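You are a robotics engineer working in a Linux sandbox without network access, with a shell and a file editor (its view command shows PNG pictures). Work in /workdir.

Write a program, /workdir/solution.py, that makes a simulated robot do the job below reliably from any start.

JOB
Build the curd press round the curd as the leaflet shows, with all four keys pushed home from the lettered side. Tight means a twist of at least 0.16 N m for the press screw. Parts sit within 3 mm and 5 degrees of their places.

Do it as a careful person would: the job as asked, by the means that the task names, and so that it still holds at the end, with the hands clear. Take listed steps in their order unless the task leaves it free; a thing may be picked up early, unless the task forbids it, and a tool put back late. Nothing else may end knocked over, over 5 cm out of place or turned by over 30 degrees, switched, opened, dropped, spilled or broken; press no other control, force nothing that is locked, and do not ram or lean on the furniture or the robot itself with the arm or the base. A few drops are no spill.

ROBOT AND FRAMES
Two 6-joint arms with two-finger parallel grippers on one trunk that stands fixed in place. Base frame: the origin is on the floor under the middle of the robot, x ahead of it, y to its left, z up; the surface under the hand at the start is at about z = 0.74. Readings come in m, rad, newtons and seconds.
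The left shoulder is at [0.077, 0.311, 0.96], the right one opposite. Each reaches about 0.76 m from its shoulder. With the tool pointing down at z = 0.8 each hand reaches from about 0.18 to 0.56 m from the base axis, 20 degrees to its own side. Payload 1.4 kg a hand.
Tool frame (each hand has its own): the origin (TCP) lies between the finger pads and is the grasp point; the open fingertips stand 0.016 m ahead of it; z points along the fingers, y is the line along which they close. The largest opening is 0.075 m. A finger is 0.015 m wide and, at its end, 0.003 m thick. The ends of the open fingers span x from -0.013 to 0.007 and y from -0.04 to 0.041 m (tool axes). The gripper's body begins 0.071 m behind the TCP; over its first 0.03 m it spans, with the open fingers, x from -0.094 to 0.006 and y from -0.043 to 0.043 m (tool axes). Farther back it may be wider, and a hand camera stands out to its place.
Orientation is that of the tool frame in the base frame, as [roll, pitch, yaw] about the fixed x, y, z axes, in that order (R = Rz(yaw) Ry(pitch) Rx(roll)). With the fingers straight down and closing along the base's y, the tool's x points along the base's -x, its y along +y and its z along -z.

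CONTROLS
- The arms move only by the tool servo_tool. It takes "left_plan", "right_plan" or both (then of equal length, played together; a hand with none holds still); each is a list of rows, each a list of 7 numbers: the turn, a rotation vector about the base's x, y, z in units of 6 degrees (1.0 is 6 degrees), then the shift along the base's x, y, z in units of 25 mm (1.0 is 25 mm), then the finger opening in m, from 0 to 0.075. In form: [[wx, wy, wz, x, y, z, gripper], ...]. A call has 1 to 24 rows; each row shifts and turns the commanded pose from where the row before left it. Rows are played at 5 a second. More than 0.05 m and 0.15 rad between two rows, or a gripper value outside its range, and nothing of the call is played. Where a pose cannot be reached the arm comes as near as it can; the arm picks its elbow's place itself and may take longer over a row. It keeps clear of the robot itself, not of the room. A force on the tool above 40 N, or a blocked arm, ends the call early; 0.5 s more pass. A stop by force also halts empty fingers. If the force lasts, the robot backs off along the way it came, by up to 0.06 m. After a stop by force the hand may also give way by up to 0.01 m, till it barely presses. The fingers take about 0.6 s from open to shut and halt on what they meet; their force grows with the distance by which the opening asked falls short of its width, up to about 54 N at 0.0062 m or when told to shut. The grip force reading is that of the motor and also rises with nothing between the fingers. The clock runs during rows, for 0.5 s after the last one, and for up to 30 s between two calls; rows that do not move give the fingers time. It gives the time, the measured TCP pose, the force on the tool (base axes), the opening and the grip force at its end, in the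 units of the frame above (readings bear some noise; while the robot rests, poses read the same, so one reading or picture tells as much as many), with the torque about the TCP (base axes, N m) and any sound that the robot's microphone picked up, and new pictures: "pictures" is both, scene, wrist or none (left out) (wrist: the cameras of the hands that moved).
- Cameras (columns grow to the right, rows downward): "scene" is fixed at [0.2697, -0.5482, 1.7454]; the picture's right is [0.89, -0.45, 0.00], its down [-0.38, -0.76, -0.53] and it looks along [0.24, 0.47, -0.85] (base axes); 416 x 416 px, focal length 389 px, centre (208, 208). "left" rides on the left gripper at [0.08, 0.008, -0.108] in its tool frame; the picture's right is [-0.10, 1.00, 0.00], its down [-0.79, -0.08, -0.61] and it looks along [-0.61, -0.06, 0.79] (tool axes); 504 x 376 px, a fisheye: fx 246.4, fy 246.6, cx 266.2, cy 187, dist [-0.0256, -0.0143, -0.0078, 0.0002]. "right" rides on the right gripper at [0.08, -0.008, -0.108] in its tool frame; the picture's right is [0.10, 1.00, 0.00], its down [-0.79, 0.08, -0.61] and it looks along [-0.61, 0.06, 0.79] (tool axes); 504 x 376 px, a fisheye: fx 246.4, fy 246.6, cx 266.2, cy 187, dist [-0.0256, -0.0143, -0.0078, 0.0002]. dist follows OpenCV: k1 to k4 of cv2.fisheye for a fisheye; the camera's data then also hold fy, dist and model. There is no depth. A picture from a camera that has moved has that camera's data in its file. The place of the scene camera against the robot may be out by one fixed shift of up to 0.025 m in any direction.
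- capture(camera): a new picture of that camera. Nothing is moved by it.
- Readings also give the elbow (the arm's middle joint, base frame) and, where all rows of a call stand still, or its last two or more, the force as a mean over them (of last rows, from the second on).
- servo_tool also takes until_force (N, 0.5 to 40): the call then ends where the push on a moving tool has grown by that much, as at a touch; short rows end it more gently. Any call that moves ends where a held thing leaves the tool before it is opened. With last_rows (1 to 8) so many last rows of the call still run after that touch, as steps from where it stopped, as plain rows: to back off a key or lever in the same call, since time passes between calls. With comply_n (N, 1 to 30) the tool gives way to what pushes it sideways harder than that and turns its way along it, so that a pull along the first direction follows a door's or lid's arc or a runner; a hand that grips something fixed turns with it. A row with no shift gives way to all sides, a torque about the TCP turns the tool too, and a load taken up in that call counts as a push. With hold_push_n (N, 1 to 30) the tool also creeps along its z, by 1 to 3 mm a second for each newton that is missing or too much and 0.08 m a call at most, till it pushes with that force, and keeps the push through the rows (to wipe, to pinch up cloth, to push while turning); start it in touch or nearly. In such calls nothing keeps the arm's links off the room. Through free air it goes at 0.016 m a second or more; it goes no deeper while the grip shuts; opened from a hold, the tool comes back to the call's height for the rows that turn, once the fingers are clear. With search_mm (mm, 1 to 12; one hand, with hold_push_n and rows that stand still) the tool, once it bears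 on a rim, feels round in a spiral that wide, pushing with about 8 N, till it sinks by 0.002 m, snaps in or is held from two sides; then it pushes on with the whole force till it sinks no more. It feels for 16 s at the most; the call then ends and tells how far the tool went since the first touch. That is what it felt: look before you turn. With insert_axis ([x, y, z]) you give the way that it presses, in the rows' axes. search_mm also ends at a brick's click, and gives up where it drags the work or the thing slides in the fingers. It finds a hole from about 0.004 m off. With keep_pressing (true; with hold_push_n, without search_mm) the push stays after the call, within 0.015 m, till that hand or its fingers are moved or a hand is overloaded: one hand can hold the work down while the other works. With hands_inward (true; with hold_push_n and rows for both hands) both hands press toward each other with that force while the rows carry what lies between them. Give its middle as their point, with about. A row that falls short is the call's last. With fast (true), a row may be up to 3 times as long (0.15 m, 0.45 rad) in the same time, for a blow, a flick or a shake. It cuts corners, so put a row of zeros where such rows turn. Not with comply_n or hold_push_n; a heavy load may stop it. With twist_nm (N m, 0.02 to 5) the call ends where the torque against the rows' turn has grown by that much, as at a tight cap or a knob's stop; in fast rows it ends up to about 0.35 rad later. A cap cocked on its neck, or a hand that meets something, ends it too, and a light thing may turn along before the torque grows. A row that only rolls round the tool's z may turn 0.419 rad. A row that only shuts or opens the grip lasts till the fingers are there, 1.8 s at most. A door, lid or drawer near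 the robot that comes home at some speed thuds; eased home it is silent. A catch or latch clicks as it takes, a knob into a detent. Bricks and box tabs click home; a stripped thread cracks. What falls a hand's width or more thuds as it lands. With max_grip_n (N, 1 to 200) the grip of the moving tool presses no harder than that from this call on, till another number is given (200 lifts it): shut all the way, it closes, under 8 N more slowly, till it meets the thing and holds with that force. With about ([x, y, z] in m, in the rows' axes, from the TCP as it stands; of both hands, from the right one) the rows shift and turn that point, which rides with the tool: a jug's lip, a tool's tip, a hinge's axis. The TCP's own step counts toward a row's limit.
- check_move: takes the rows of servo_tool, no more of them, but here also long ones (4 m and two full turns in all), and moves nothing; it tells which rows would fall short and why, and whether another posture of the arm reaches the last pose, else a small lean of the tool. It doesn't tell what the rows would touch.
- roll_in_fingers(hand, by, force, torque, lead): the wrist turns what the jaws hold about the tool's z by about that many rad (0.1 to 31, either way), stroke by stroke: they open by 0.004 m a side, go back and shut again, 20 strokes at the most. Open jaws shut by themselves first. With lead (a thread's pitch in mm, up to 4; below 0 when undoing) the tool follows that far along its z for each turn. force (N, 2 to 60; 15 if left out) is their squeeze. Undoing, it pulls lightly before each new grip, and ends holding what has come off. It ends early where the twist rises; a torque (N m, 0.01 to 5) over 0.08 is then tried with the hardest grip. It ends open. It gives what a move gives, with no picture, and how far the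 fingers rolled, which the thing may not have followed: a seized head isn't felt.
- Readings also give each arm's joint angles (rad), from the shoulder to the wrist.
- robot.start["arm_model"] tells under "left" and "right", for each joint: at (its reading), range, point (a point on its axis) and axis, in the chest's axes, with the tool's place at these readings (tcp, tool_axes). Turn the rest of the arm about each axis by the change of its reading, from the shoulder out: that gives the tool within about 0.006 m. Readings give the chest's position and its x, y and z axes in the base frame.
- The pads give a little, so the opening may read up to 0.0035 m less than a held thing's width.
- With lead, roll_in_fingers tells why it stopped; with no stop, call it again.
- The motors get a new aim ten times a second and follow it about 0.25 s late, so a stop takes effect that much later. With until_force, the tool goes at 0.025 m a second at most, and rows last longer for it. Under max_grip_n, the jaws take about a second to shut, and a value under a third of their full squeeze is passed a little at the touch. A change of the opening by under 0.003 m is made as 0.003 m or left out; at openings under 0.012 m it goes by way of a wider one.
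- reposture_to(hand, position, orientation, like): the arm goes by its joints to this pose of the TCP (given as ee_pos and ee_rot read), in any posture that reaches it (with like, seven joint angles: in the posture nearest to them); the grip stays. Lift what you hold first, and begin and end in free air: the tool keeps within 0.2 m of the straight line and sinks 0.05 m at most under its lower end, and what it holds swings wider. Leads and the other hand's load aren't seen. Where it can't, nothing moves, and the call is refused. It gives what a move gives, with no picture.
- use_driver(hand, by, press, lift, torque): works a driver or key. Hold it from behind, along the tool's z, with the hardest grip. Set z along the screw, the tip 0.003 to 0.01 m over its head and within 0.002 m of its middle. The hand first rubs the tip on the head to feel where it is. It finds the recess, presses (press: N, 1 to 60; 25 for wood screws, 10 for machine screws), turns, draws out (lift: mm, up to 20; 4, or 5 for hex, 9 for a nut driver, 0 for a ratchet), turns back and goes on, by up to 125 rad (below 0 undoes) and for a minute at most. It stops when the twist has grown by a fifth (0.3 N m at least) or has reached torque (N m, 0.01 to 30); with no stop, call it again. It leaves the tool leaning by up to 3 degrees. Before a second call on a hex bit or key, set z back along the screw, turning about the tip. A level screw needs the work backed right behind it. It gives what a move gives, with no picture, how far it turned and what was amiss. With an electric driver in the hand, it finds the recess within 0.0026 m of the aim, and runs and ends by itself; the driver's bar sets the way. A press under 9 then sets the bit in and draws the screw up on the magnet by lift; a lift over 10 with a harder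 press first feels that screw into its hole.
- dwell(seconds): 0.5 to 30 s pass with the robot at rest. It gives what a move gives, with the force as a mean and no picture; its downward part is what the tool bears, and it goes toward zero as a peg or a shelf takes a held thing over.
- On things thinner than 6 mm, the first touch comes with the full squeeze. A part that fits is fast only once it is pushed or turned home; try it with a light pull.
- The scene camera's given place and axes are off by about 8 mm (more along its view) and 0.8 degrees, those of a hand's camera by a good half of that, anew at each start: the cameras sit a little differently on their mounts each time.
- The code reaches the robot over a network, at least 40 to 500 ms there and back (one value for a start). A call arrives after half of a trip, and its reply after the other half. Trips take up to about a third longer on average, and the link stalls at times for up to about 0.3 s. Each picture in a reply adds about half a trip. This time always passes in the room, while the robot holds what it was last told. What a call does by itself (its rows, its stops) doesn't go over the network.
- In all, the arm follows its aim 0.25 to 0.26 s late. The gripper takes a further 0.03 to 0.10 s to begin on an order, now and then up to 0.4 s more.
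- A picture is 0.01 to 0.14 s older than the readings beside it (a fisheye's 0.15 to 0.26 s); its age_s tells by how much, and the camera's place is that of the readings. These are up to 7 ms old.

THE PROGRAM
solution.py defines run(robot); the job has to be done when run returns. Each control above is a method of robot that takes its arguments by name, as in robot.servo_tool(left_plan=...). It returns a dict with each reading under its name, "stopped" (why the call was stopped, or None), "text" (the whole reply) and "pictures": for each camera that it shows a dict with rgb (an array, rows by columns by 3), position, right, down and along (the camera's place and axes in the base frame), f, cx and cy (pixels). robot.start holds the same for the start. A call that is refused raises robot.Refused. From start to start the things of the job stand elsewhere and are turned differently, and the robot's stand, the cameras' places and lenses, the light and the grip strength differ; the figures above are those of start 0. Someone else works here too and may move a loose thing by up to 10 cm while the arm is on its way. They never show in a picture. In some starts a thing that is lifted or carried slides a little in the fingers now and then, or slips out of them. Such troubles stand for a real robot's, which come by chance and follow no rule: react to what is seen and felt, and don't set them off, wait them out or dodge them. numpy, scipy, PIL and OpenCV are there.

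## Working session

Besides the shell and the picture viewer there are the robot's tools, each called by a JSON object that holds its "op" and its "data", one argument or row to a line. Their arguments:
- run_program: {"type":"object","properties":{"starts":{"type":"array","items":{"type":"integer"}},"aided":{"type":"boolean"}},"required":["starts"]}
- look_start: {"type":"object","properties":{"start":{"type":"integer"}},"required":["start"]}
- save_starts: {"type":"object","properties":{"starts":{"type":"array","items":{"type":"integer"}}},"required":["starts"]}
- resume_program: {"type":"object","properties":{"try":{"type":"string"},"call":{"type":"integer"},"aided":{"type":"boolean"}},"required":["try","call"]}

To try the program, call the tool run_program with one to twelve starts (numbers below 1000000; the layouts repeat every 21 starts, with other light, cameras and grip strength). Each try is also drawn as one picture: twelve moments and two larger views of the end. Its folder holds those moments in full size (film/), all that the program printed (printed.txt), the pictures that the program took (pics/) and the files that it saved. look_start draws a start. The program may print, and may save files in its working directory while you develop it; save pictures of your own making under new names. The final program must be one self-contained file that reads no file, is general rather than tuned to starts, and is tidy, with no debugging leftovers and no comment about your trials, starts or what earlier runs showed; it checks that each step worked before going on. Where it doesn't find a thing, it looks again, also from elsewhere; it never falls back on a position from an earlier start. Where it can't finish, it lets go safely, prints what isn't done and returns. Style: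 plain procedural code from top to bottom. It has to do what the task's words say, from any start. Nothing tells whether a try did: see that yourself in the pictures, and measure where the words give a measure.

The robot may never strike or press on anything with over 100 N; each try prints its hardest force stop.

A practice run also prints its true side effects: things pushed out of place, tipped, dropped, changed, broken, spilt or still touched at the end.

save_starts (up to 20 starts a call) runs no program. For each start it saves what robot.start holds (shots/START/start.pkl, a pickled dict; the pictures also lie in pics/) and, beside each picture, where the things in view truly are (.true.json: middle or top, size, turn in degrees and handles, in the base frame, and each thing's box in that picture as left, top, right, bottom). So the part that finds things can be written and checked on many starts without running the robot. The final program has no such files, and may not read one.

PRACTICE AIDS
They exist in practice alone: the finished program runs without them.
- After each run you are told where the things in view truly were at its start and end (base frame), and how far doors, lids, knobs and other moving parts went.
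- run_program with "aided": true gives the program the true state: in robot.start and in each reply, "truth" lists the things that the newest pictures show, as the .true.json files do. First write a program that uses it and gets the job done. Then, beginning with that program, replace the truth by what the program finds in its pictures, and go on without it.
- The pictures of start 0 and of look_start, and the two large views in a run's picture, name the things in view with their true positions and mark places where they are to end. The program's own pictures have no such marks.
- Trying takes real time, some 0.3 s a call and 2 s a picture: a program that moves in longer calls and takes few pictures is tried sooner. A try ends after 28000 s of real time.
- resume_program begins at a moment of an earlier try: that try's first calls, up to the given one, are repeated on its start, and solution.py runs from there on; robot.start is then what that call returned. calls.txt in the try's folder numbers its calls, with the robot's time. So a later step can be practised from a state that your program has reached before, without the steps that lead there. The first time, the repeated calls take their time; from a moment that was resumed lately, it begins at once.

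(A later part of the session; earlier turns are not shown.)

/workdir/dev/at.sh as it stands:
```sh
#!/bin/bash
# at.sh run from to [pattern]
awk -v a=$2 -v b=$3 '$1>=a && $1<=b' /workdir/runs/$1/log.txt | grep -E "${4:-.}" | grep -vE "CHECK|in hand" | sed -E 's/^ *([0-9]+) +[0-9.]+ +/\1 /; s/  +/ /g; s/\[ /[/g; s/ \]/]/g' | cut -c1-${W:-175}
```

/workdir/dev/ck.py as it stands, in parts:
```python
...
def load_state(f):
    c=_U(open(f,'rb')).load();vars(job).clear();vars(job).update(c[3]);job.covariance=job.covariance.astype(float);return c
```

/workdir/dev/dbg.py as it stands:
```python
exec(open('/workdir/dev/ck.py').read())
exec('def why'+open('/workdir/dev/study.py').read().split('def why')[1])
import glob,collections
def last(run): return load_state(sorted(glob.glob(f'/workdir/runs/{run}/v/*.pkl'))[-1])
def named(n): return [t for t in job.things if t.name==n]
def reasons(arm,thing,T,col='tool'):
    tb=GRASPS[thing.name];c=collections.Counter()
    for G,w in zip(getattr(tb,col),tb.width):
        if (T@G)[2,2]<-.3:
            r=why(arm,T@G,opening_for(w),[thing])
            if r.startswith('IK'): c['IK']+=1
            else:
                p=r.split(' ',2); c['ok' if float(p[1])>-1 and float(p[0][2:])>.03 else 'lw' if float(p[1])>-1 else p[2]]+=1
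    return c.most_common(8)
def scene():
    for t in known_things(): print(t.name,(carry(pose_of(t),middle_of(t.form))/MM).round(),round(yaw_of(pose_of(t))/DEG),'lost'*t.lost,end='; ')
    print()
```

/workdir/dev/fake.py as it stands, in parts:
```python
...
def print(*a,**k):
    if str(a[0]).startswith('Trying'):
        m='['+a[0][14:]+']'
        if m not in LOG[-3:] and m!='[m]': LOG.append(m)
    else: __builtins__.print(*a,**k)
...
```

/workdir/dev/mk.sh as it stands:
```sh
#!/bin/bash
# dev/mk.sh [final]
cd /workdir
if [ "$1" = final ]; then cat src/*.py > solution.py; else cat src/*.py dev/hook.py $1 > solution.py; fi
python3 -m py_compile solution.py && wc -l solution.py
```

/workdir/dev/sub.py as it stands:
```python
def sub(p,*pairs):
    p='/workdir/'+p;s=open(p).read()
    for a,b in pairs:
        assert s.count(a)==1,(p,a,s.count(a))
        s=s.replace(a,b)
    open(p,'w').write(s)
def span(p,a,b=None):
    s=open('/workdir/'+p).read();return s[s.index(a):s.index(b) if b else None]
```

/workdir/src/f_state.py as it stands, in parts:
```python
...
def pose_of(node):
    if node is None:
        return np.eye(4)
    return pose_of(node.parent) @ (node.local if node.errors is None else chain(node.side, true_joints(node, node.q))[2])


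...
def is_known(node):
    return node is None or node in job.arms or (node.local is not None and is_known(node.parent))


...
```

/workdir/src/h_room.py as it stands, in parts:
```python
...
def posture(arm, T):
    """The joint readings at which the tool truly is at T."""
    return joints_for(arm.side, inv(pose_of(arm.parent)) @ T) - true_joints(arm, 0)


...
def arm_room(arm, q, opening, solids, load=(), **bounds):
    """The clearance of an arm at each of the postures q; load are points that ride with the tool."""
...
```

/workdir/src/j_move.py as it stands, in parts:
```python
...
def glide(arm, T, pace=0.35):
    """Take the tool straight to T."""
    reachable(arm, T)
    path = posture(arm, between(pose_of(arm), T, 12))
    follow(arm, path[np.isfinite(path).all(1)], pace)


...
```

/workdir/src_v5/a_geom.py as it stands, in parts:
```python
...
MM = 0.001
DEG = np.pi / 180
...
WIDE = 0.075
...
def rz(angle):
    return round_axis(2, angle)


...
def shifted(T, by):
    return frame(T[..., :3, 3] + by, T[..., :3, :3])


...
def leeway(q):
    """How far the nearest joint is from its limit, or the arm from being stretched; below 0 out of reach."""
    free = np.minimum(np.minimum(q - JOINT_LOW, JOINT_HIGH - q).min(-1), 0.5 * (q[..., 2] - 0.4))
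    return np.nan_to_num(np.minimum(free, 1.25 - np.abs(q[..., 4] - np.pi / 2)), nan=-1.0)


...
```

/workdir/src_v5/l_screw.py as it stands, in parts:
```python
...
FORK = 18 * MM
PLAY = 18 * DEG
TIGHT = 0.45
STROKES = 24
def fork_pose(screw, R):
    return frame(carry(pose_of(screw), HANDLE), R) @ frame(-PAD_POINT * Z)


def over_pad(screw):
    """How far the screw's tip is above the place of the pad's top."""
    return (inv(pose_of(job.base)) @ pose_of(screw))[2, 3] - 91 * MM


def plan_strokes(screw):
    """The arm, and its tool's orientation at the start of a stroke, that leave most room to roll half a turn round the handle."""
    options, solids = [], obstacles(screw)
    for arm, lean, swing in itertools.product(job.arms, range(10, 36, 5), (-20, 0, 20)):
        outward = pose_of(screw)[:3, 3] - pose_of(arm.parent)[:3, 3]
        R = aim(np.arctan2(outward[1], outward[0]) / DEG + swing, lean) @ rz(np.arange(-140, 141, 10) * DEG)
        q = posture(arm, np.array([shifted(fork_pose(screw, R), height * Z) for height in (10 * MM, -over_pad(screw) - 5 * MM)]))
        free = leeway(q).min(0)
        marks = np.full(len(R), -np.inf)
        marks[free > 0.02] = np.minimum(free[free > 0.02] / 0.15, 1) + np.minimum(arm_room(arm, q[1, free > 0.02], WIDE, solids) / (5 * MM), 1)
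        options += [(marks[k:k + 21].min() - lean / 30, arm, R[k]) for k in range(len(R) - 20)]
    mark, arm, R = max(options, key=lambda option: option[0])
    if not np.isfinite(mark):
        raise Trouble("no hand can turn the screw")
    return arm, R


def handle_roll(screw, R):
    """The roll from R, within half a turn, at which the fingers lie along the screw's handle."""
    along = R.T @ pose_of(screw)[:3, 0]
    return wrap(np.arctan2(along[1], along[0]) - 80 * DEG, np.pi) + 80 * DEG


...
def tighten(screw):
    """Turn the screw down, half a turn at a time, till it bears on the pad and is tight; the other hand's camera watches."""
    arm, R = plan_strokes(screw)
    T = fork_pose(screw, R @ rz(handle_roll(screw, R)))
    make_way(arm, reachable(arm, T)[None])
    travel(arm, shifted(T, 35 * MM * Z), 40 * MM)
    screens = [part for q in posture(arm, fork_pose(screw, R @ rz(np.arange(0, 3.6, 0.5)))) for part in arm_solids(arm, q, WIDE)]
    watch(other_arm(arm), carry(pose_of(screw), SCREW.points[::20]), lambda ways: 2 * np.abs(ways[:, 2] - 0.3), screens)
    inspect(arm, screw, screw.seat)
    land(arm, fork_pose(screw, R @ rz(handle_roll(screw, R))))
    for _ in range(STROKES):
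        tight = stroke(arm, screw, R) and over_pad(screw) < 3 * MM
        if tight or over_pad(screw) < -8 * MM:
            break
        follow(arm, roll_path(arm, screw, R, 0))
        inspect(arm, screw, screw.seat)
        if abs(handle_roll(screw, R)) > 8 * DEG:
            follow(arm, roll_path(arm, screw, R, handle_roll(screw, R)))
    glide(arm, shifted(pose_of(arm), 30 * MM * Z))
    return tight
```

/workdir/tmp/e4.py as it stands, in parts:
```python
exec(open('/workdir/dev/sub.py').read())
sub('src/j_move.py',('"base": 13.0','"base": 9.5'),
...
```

```bash
cd /workdir && cat dev/ck.py | head -30; python3 - <<'E'
exec(open('/workdir/dev/dbg.py').read())
load_state('/workdir/runs/024_start11/ck_0609.pkl')
screw=named('screw')[0]
arm,R=plan_strokes(screw)
h=handle_roll(screw,R);print(arm.name,h/DEG,np.arccos(-R[2,2])/DEG)
for a in (-10,0,h/DEG,90,200,210):
  for up in (35,10,0,-15):
    T=shifted(fork_pose(screw,R@rz(a*DEG)),up*MM*Z);q=posture(arm,T);print(round(a),up,leeway(q).round(3),q.round(2))
E
```

```text
exec(open('/workdir/dev/t.py').read())
import types
_m = types.ModuleType('solmod'); _m.Node = Node; sys.modules['solmod'] = _m
_STATIC = {**{('kind', n): k for n, k in KINDS.items()}, **{('form', n): k.form for n, k in KINDS.items()}}
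class _U(pickle.Unpickler):
    def persistent_load(self, k): return _STATIC.get(tuple(k))
def load_state(f):
    c=_U(open(f,'rb')).load();vars(job).clear();vars(job).update(c[3]);job.covariance=job.covariance.astype(float);return c
right 120.86311519557331 10.000000000000012
-10 35 0.101 [ 0.8   0.48  1.22  1.23  1.63 -1.96]
-10 10 0.102 [ 0.8   0.47  1.33  1.13  1.63 -1.96]
-10 0 0.102 [ 0.8   0.47  1.37  1.09  1.63 -1.96]
-10 -15 0.103 [ 0.8   0.47  1.43  1.03  1.63 -1.96]
0 35 0.282 [ 0.8   0.51  1.17  1.25  1.63 -1.78]
0 10 0.282 [ 0.8   0.5   1.28  1.15  1.63 -1.78]
0 0 0.283 [ 0.8   0.5   1.32  1.11  1.63 -1.78]
0 -15 0.283 [ 0.8   0.5   1.38  1.05  1.64 -1.78]
121 35 -0.024 [0.68 0.89 0.48 1.56 1.62 0.21]
121 10 0.157 [0.68 0.8  0.75 1.38 1.62 0.21]
121 0 0.21 [0.68 0.78 0.82 1.33 1.62 0.21]
121 -15 0.255 [0.68 0.76 0.91 1.25 1.62 0.21]
90 35 -0.002 [ 0.73  0.87  0.52  1.54  1.62 -0.28]
90 10 0.167 [ 0.73  0.79  0.77  1.37  1.62 -0.28]
90 0 0.219 [ 0.73  0.77  0.84  1.32  1.62 -0.28]
90 -15 0.263 [ 0.73  0.76  0.93  1.24  1.62 -0.28]
200 35 0.232 [0.6  0.57 1.04 1.3  1.6  1.51]
200 10 0.342 [0.6  0.56 1.17 1.19 1.6  1.51]
200 0 0.383 [0.6  0.55 1.21 1.15 1.6  1.51]
200 -15 0.438 [0.6  0.55 1.28 1.09 1.6  1.51]
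210 35 0.259 [0.6  0.53 1.11 1.28 1.6  1.69]
210 10 0.366 [0.6  0.52 1.23 1.17 1.6  1.69]
210 0 0.373 [0.6  0.52 1.27 1.13 1.6  1.69]
210 -15 0.373 [0.6  0.52 1.33 1.07 1.6  1.69]
```

```bash
cd /workdir && python3 - <<'E'
exec(open('dev/sub.py').read())
sub('src/l_screw.py',
('''PLAY = 18 * DEG
''','''HOVER = 28 * MM
PLAY = 18 * DEG
'''),
('''rz(np.arange(-140, 141, 10) * DEG)
        q = posture(arm, np.array([shifted(fork_pose(screw, R), height * Z) for height in (10 * MM, -over_pad(screw) - 5 * MM)]))
        free = leeway(q).min(0)
''','''rz(np.arange(-150, 151, 5) * DEG)
        over, high, low = (posture(arm, shifted(fork_pose(screw, R), height * Z)) for height in (HOVER, 10 * MM, -over_pad(screw) - 5 * MM))
        free = np.minimum(leeway(high), leeway(low)) * (leeway(over) > 0)
'''),
('''np.minimum(free[free > 0.02] / 0.15, 1) + np.minimum(arm_room(arm, q[1, free > 0.02], WIDE, solids) / (5 * MM), 1)
        options += [(marks[k:k + 21].min() - lean / 30, arm, R[k]) for k in range(len(R) - 20)]''',
'''np.minimum(free[free > 0.02] / 0.12, 1) + np.minimum(arm_room(arm, low[free > 0.02], WIDE, solids) / (5 * MM), 1)
        options += [(marks[k - 2:k + 43].min() - lean / 30, arm, R[k]) for k in range(2, len(R) - 42)]'''),
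('shifted(T, 35 * MM * Z), 40 * MM)','shifted(T, HOVER * Z), 40 * MM)'),
('glide(arm, shifted(pose_of(arm), 30 * MM * Z))','glide(arm, shifted(pose_of(arm), HOVER * Z))'))
E
dev/mk.sh; python3 - <<'E'
exec(open('/workdir/dev/dbg.py').read())
import glob
for run in ['024_start11']+[p.split('/')[-1] for p in sorted(glob.glob('/workdir/runs/02[13]_start*'))]:
    L=[l for l in open(f'/workdir/runs/{run}/log.txt') if 'CHECKPOINT tighten' in l]
    if not L: continue
    load_state(f'/workdir/runs/{run}/ck_{int(L[0].split()[0]):04d}.pkl')
    screw=named('screw')[0]
    if not is_known(screw): continue
    t0=time.time();arm,R=plan_strokes(screw)
    lw=[leeway(posture(arm,shifted(fork_pose(screw,R@rz(np.arange(-10,211,5)*DEG)),up*MM*Z))).min().round(2) for up in (28,0,-15)]
    print(run,arm.name,round(np.arccos(-R[2,2])/DEG),lw,round(time.time()-t0,1))
E
```

```text
2708 solution.py
024_start11 right 10 [np.float64(0.03), np.float64(0.19), np.float64(0.19)] 0.5
021_start14 right 15 [np.float64(0.12), np.float64(0.19), np.float64(0.19)] 0.5
021_start19 right 15 [np.float64(0.14), np.float64(0.21), np.float64(0.21)] 0.6
021_start8 right 15 [np.float64(0.16), np.float64(0.16), np.float64(0.16)] 0.5
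021_start9 right 15 [np.float64(0.19), np.float64(0.2), np.float64(0.2)] 0.5
023_start10 right 15 [np.float64(0.05), np.float64(0.14), np.float64(0.14)] 0.5
023_start11 right 10 [np.float64(0.02), np.float64(0.2), np.float64(0.2)] 0.5
023_start12 right 15 [np.float64(0.0), np.float64(0.12), np.float64(0.12)] 0.4
023_start13 right 15 [np.float64(0.15), np.float64(0.15), np.float64(0.15)] 0.5
023_start15 left 10 [np.float64(0.01), np.float64(0.16), np.float64(0.16)] 0.5
023_start16 right 15 [np.float64(0.12), np.float64(0.12), np.float64(0.12)] 0.6
023_start17 right 10 [np.float64(0.02), np.float64(0.13), np.float64(0.13)] 0.5
023_start3 left 15 [np.float64(0.13), np.float64(0.2), np.float64(0.2)] 0.6
```

```bash
cd /workdir && sed -i 's/(leeway(over) > 0)/(leeway(over) > 0.04)/' src/l_screw.py && dev/mk.sh
```

```text
2708 solution.py
```

{"op": "resume_program", "data": {
  "try": "023_start11",
  "call": 567,
  "aided": true
}}

```text
start 11: the program ran to its end; ended at 1776 s after 223 calls; force stops 0; side effects: none; picture: runs/025_start11/film.png
truly, at the start (base frame, m): press base middle [0.433, -0.081, 0.762], turned -164.0 degrees; drain plate middle [0.468, 0.32, 0.755], turned -90.0 degrees; curd block middle [0.346, 0.393, 0.768], turned 107.0 degrees; grooved board middle [0.59, 0.3, 0.787], turned -90.0 degrees; end board middle [0.59, 0.145, 0.781], turned -90.0 degrees; press upright middle [0.536, -0.36, 0.763], turned 86.0 degrees; grooved board middle [0.535, 0.3, 0.787], turned -90.0 degrees; end board middle [0.535, 0.145, 0.781], turned -90.0 degrees; press upright middle [0.486, -0.347, 0.763], turned 86.0 degrees; long key middle [0.432, -0.253, 0.758], turned -104.0 degrees; long key middle [0.42, -0.301, 0.758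], turned -104.0 degrees; short key middle [0.385, -0.344, 0.758], turned -104.0 degrees; short key middle [0.373, -0.392, 0.758], turned -104.0 degrees; press follower middle [0.468, 0.195, 0.765], turned -90.0 degrees; thrust pad middle [0.641, 0.271, 0.749], turned 92.0 degrees; press beam middle [0.582, -0.409, 0.761], turned -104.0 degrees
truly, at the end (base frame, m): press base middle [0.42, -0.014, 0.762], turned -17.0 degrees; drain plate middle [0.42, -0.015, 0.787], turned 164.0 degrees; grooved board middle [0.43, 0.022, 0.81], turned 163.0 degrees; end board middle [0.372, 0.001, 0.816], turned -106.0 degrees; press upright middle [0.323, 0.014, 0.841], turned -17.0 degrees; grooved board middle [0.409, -0.05, 0.81], turned -17.0 degrees; end board middle [0.468, -0.028, 0.816], turned -107.0 degrees; press upright middle [0.515, -0.043, 0.841], turned -17.0 degrees; long key middle [0.315, -0.017, 0.766], turned -16.0 degrees; long key middle [0.506, -0.074, 0.766], turned -16.0 degrees; short key middle [0.321, 0.004, 0.911], turned -17.0 degrees; short key middle [0.512, -0.053, 0.911], turned -16.0 degrees; press follower middle [0.419, -0.013, 0.848], turned 163.0 degrees; thrust pad middle [0.42, -0.013, 0.866], turned -55.0 degrees; press beam middle [0.419, -0.014, 0.896], turned 163.0 degrees; press screw middle [0.419, -0.014, 0.909], turned 29.0 degrees
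sc57 sh63 calls 792 t 1776 real 1898
```

```bash
cd /workdir && uptime && ps aux --sort=-%cpu | head -5 | cut -c1-150; W=200 dev/at.sh 025_start11 585 900 | grep -vE " move | roll |fingers|look [lr] base.*screw.*screw" | head -70
```

```text
 01:46:42 up 19:29,  0 users,  load average: 0.37, 0.22, 0.12
USER       PID %CPU %MEM    VSZ   RSS TTY      STAT START   TIME COMMAND
root         1  0.6  0.3  71240 15764 ?        S<Ll Dec28   7:53 /process_api --firecracker-init --addr 0.0.0.0:2024 --max-ws-buffer-size 32768 --bloc
root     14999  0.3  0.0      0     0 ?        I    01:02   0:09 [kdamond.0]
root     13086  0.0  0.0      0     0 ?        I    Dec28   0:02 [kworker/1:1-events_power_efficient]
586 look r base 0.81/207/2 d0.7,0.1 | screw 0.72/181/1 d0.1,0.3 T [-3.4 0.2 162.5] est [-2.9 0.8 161.5] tilt 8 yaw 46.0
587 look l base 0.90/616/1 d0.1,0.0 | screw 0.58/350/4 d0.4,0.4 T [-3.4 0.2 162.5] est [-2.8 0.7 161.8] tilt 8 yaw 46.0
588 set_toe 2 foot [0.8 -0.8 11.6] rot [-0.2 -7.8 0.1] toe [0.8 -0.8 10.6] F [-0. -0. -0.8]
589 enter 2 foot [-2.4 -1.6 7.3] rot [-0. -7.4 0.1] toe [-2.4 -1.6 6.3] F [-1.1 0. -1.]
590 enter 2 foot [0.5 -0.8 8.1] rot [-0. -0.1 0.1] F [0. 0. 0.]
591 rest_in 2 foot [0.5 -0.8 8.1] rot [-0. -0.1 0.1] F [0. 0. 0.]
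592 look r base 0.73/278/1 d0.9,0.1 | screw 0.66/148/1 d0.2,1.0 T [0.1 -0.9 144.5] est [0.4 -0.2 144.] tilt 1 yaw 46.0
593 look l base 0.88/634/1 d0.2,0.0 | screw 0.70/290/3 d0.5,1.1 T [0.1 -0.9 144.5] est [0.8 -0. 144.] tilt 1 yaw 46.0
593 is_in True foot [1.1 0.3 -1.2] rot [0.2 -0.3 0.1]
596 look r base 0.68/256/1 d0.8,0.1 | screw 0.76/238/2 d1.4,1.2 T [0.1 -0.9 135.5] est [0.7 0.6 134.] tilt 0 yaw 46.0
597 look l base 0.90/616/1 d0.1,0.0 | screw 0.59/336/2 d1.2,0.5 T [0.1 -0.9 135.5] est [0.3 0. 134.9] tilt 0 yaw 46.0
597 is_in True foot [0.5 0. -0.3] rot [-0.4 -0. -0.1]
597 fits True foot [0.5 0. -0.3] rot [-0.4 -0. -0.1] [] -> foot [0.5 0. -0.3] rot [-0.4 -0. -0.1]
597 ===== recheck long key
599 look r base 0.79/287/1 d1.0,0.2 | long k 0.73/99/0 d0.4,0.3 T [99.5 -35.5 -18.4] est [100.9 -32.4 -17.9] tilt 90 yaw 0.0
599 recheck foot [1. -0.4 1.8] rot [1. -1.9 -0.1]
599 ===== recheck long key
601 look r base 0.90/475/0 d0.5,0.1 | long k 0.90/86/0 d2.1,0.2 T [-100.7 -30. -18.6] est [-100.6 -29.5 -17.6] tilt 90 yaw 0.0
601 recheck foot [-1. 2.5 2.2] rot [1.1 1.1 0.4]
601 ===== recheck short key
605 look r base 0.93/475/1 d0.6,0.1 | short 0.87/156/1 d0.6,0.3 T [99. -14.8 126.6] est [100.7 -10.8 126.7] tilt 92 yaw 1.0
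605 recheck foot [-0.3 0.4 0.1] rot [-1.3 0.5 -0.3]
605 ===== recheck short key
607 look r base 0.87/318/1 d0.2,0.2 | short 0.72/160/0 d0.2,0.2 T [-100.4 -8.1 126.4] est [-99.9 -10.2 127.] tilt 92 yaw 1.0
607 recheck foot [-0.2 -0.3 0.3] rot [-1.5 -0.5 -0.4]
607 ===== 18 tighten
751 STOPPED stopped in row 4 (right hand): the held thing left the tool; the commanded pose is now the measured one
753 ===== recheck short key
756 look r base 0.95/487/1 d0.7,0.1 | short 0.84/158/1 d0.9,0.3 T [98.8 -13.8 126.6] est [100.4 -10.4 126.6] tilt 92 yaw 1.0
756 recheck foot [-0.2 -0.1 0.5] rot [-2.1 0.7 -0.4]
756 ===== recheck short key
758 look r base 0.91/321/1 d0.1,0.2 | short 0.78/174/5 d4.3,0.5 T [-100.6 -11.4 126.4] est [-100. -14. 126.9] tilt 92 yaw 2.0
758 ===== 18 short key
758 plan short key right -0.0 direct pt [0. -11. 2.] lean 8 skew 0 seat [318. -6. 912.]
760 look r short 0.77/148/2 d0.5,0.4 T [-100.6 -11.4 126.4] est [-99.9 -14. 126.9] tilt 92 yaw 2.0
762 look r short 0.81/171/1 d0.7,0.2 T [-100.6 -11.4 126.4] est [-100. -14. 126.9] tilt 92 yaw 2.0
766 look r base 0.80/571/1 d0.6,0.2 | short 0.62/84/1 d0.7,1.0 T [-100.6 -11.4 126.4] est [-100.3 -14.1 126.6] tilt 92 yaw 1.0
767 look l base 0.94/410/0 d0.2,0.0 | short ! 0.75/22/0 d0.0,0.0 T [-100.7 -11.4 126.4] est [-100.3 -14.1 126.7] tilt 92 yaw 1.0
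768 rest_in 2 foot [0.7 -0.8 -0.4] rot [-0.3 0.2 0.3] toe [0.7 -0.8 -0.4] F [-0. 0. -0.1]
769 look r base 0.80/688/1 d1.1,0.1 | short 0.63/81/0 d0.7,1.3 T [-101.1 -13.6 126.4] est [-100.5 -15.8 126.] tilt 92 yaw 1.0
770 look l base 0.94/417/1 d0.5,0.0 | short ! 0.68/19/1 d0.0,0.0 T [-101.1 -13.4 126.4] est [-100.5 -15.7 125.9] tilt 92 yaw 1.0
770 is_in True foot [-0. -1.6 -1.4] rot [0.9 -0. -0.]
773 look r base 0.76/626/1 d1.2,0.1 | short 0.70/150/1 d0.5,1.4 T [-101.4 -12.5 126.4] est [-100.5 -15.3 126.4] tilt 92 yaw 1.0
774 look l base 0.94/417/1 d0.3,0.0 | short 0.76/118/3 d0.6,1.7 T [-101.4 -12.6 126.4] est [-100.3 -14.8 126.5] tilt 92 yaw 1.0
774 is_in True foot [0.4 -2.2 0.3] rot [-1.2 0.5 0.9]
774 fits True foot [0.4 -2.2 0.3] rot [-1.2 0.5 0.9] [] -> foot [0.4 -2.2 0.3] rot [-1.2 0.5 0.9]
778 look l base 0.93/376/0 d0.4,0.0 | short 0.82/207/1 d0.2,0.6 T [-101.4 -12.6 126.4] est [-100.2 -14.7 126.5] tilt 92 yaw 1.0
779 look r base 0.65/237/1 d1.1,0.2 | short ! 0.00/0/0 d0.0,0.0 T [-101.4 -12.5 126.4] est [-100.2 -14.7 126.5] tilt 92 yaw 1.0
780 push 1 foot [1.2 15.1 -1.6] rot [-0.6 -0.1 -0.1] toe [1.2 15.1 -1.6] F [0. 0. 0.]
781 push 1 foot [1.1 1. -2.3] rot [-0.4 -0.2 -0.2] toe [1.1 1. -2.3] F [0. 0. 0.]
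782 poke 1 foot [2.5 -6.5 1.1] rot [-1.1 0.1 0.4] toe [2.5 -6.5 1.1] F [0. -3. 0.]
784 look l base 0.93/332/2 d2.1,0.2 | uprigh! 0.39/128/1 d0.0,0.0 | short 0.85/202/1 d0.7,0.9 T [-100.5 -8.2 126.4] est [-100.4 -10.6 127.2] tilt 92 yaw 0.0
785 look r base 0.68/237/1 d0.6,0.1 | short ! 0.00/0/0 d0.0,0.0 T [-100.5 -8.1 126.4] est [-100.4 -10.6 127.2] tilt 92 yaw 0.0
785 is_in True foot [-0.4 0.3 0.6] rot [-0.5 0.3 -0.5]
785 fits True foot [-0.4 0.3 0.6] rot [-0.5 0.3 -0.5] [] -> foot [-0.4 0.3 0.6] rot [-0.5 0.3 -0.5]
785 recheck foot [-0.4 0.3 0.6] rot [-0.5 0.3 -0.5]
785 ===== recheck long key
787 look r base 0.92/456/0 d0.4,0.1 | long k 0.89/119/0 d0.3,0.1 T [98.5 -35.9 -18.4] est [100.8 -32.7 -17.8] tilt 90 yaw 1.0
787 recheck foot [0.8 -0.7 2.1] rot [1.2 -3. -0.1]
787 ===== recheck long key
790 look r base 0.86/520/0 d0.4,0.1 | long k 0.87/91/0 d1.8,0.1 T [-100.7 -30. -18.6] est [-100.3 -30. -16.4] tilt 90 yaw 1.0
790 recheck foot [-0.6 1.9 4.4] rot [2.1 1.4 0.4]
```

```bash
cd /workdir && echo '{"tries":10,"states":true}' > dev/cfg.json && dev/mk.sh && rm -rf src_v6 && cp -r src src_v6 && df -h /workdir | tail -1 && du -sh runs
```

```text
2708 solution.py
/dev/vda        252G   11G   71G  14% /
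8.9G	runs
```

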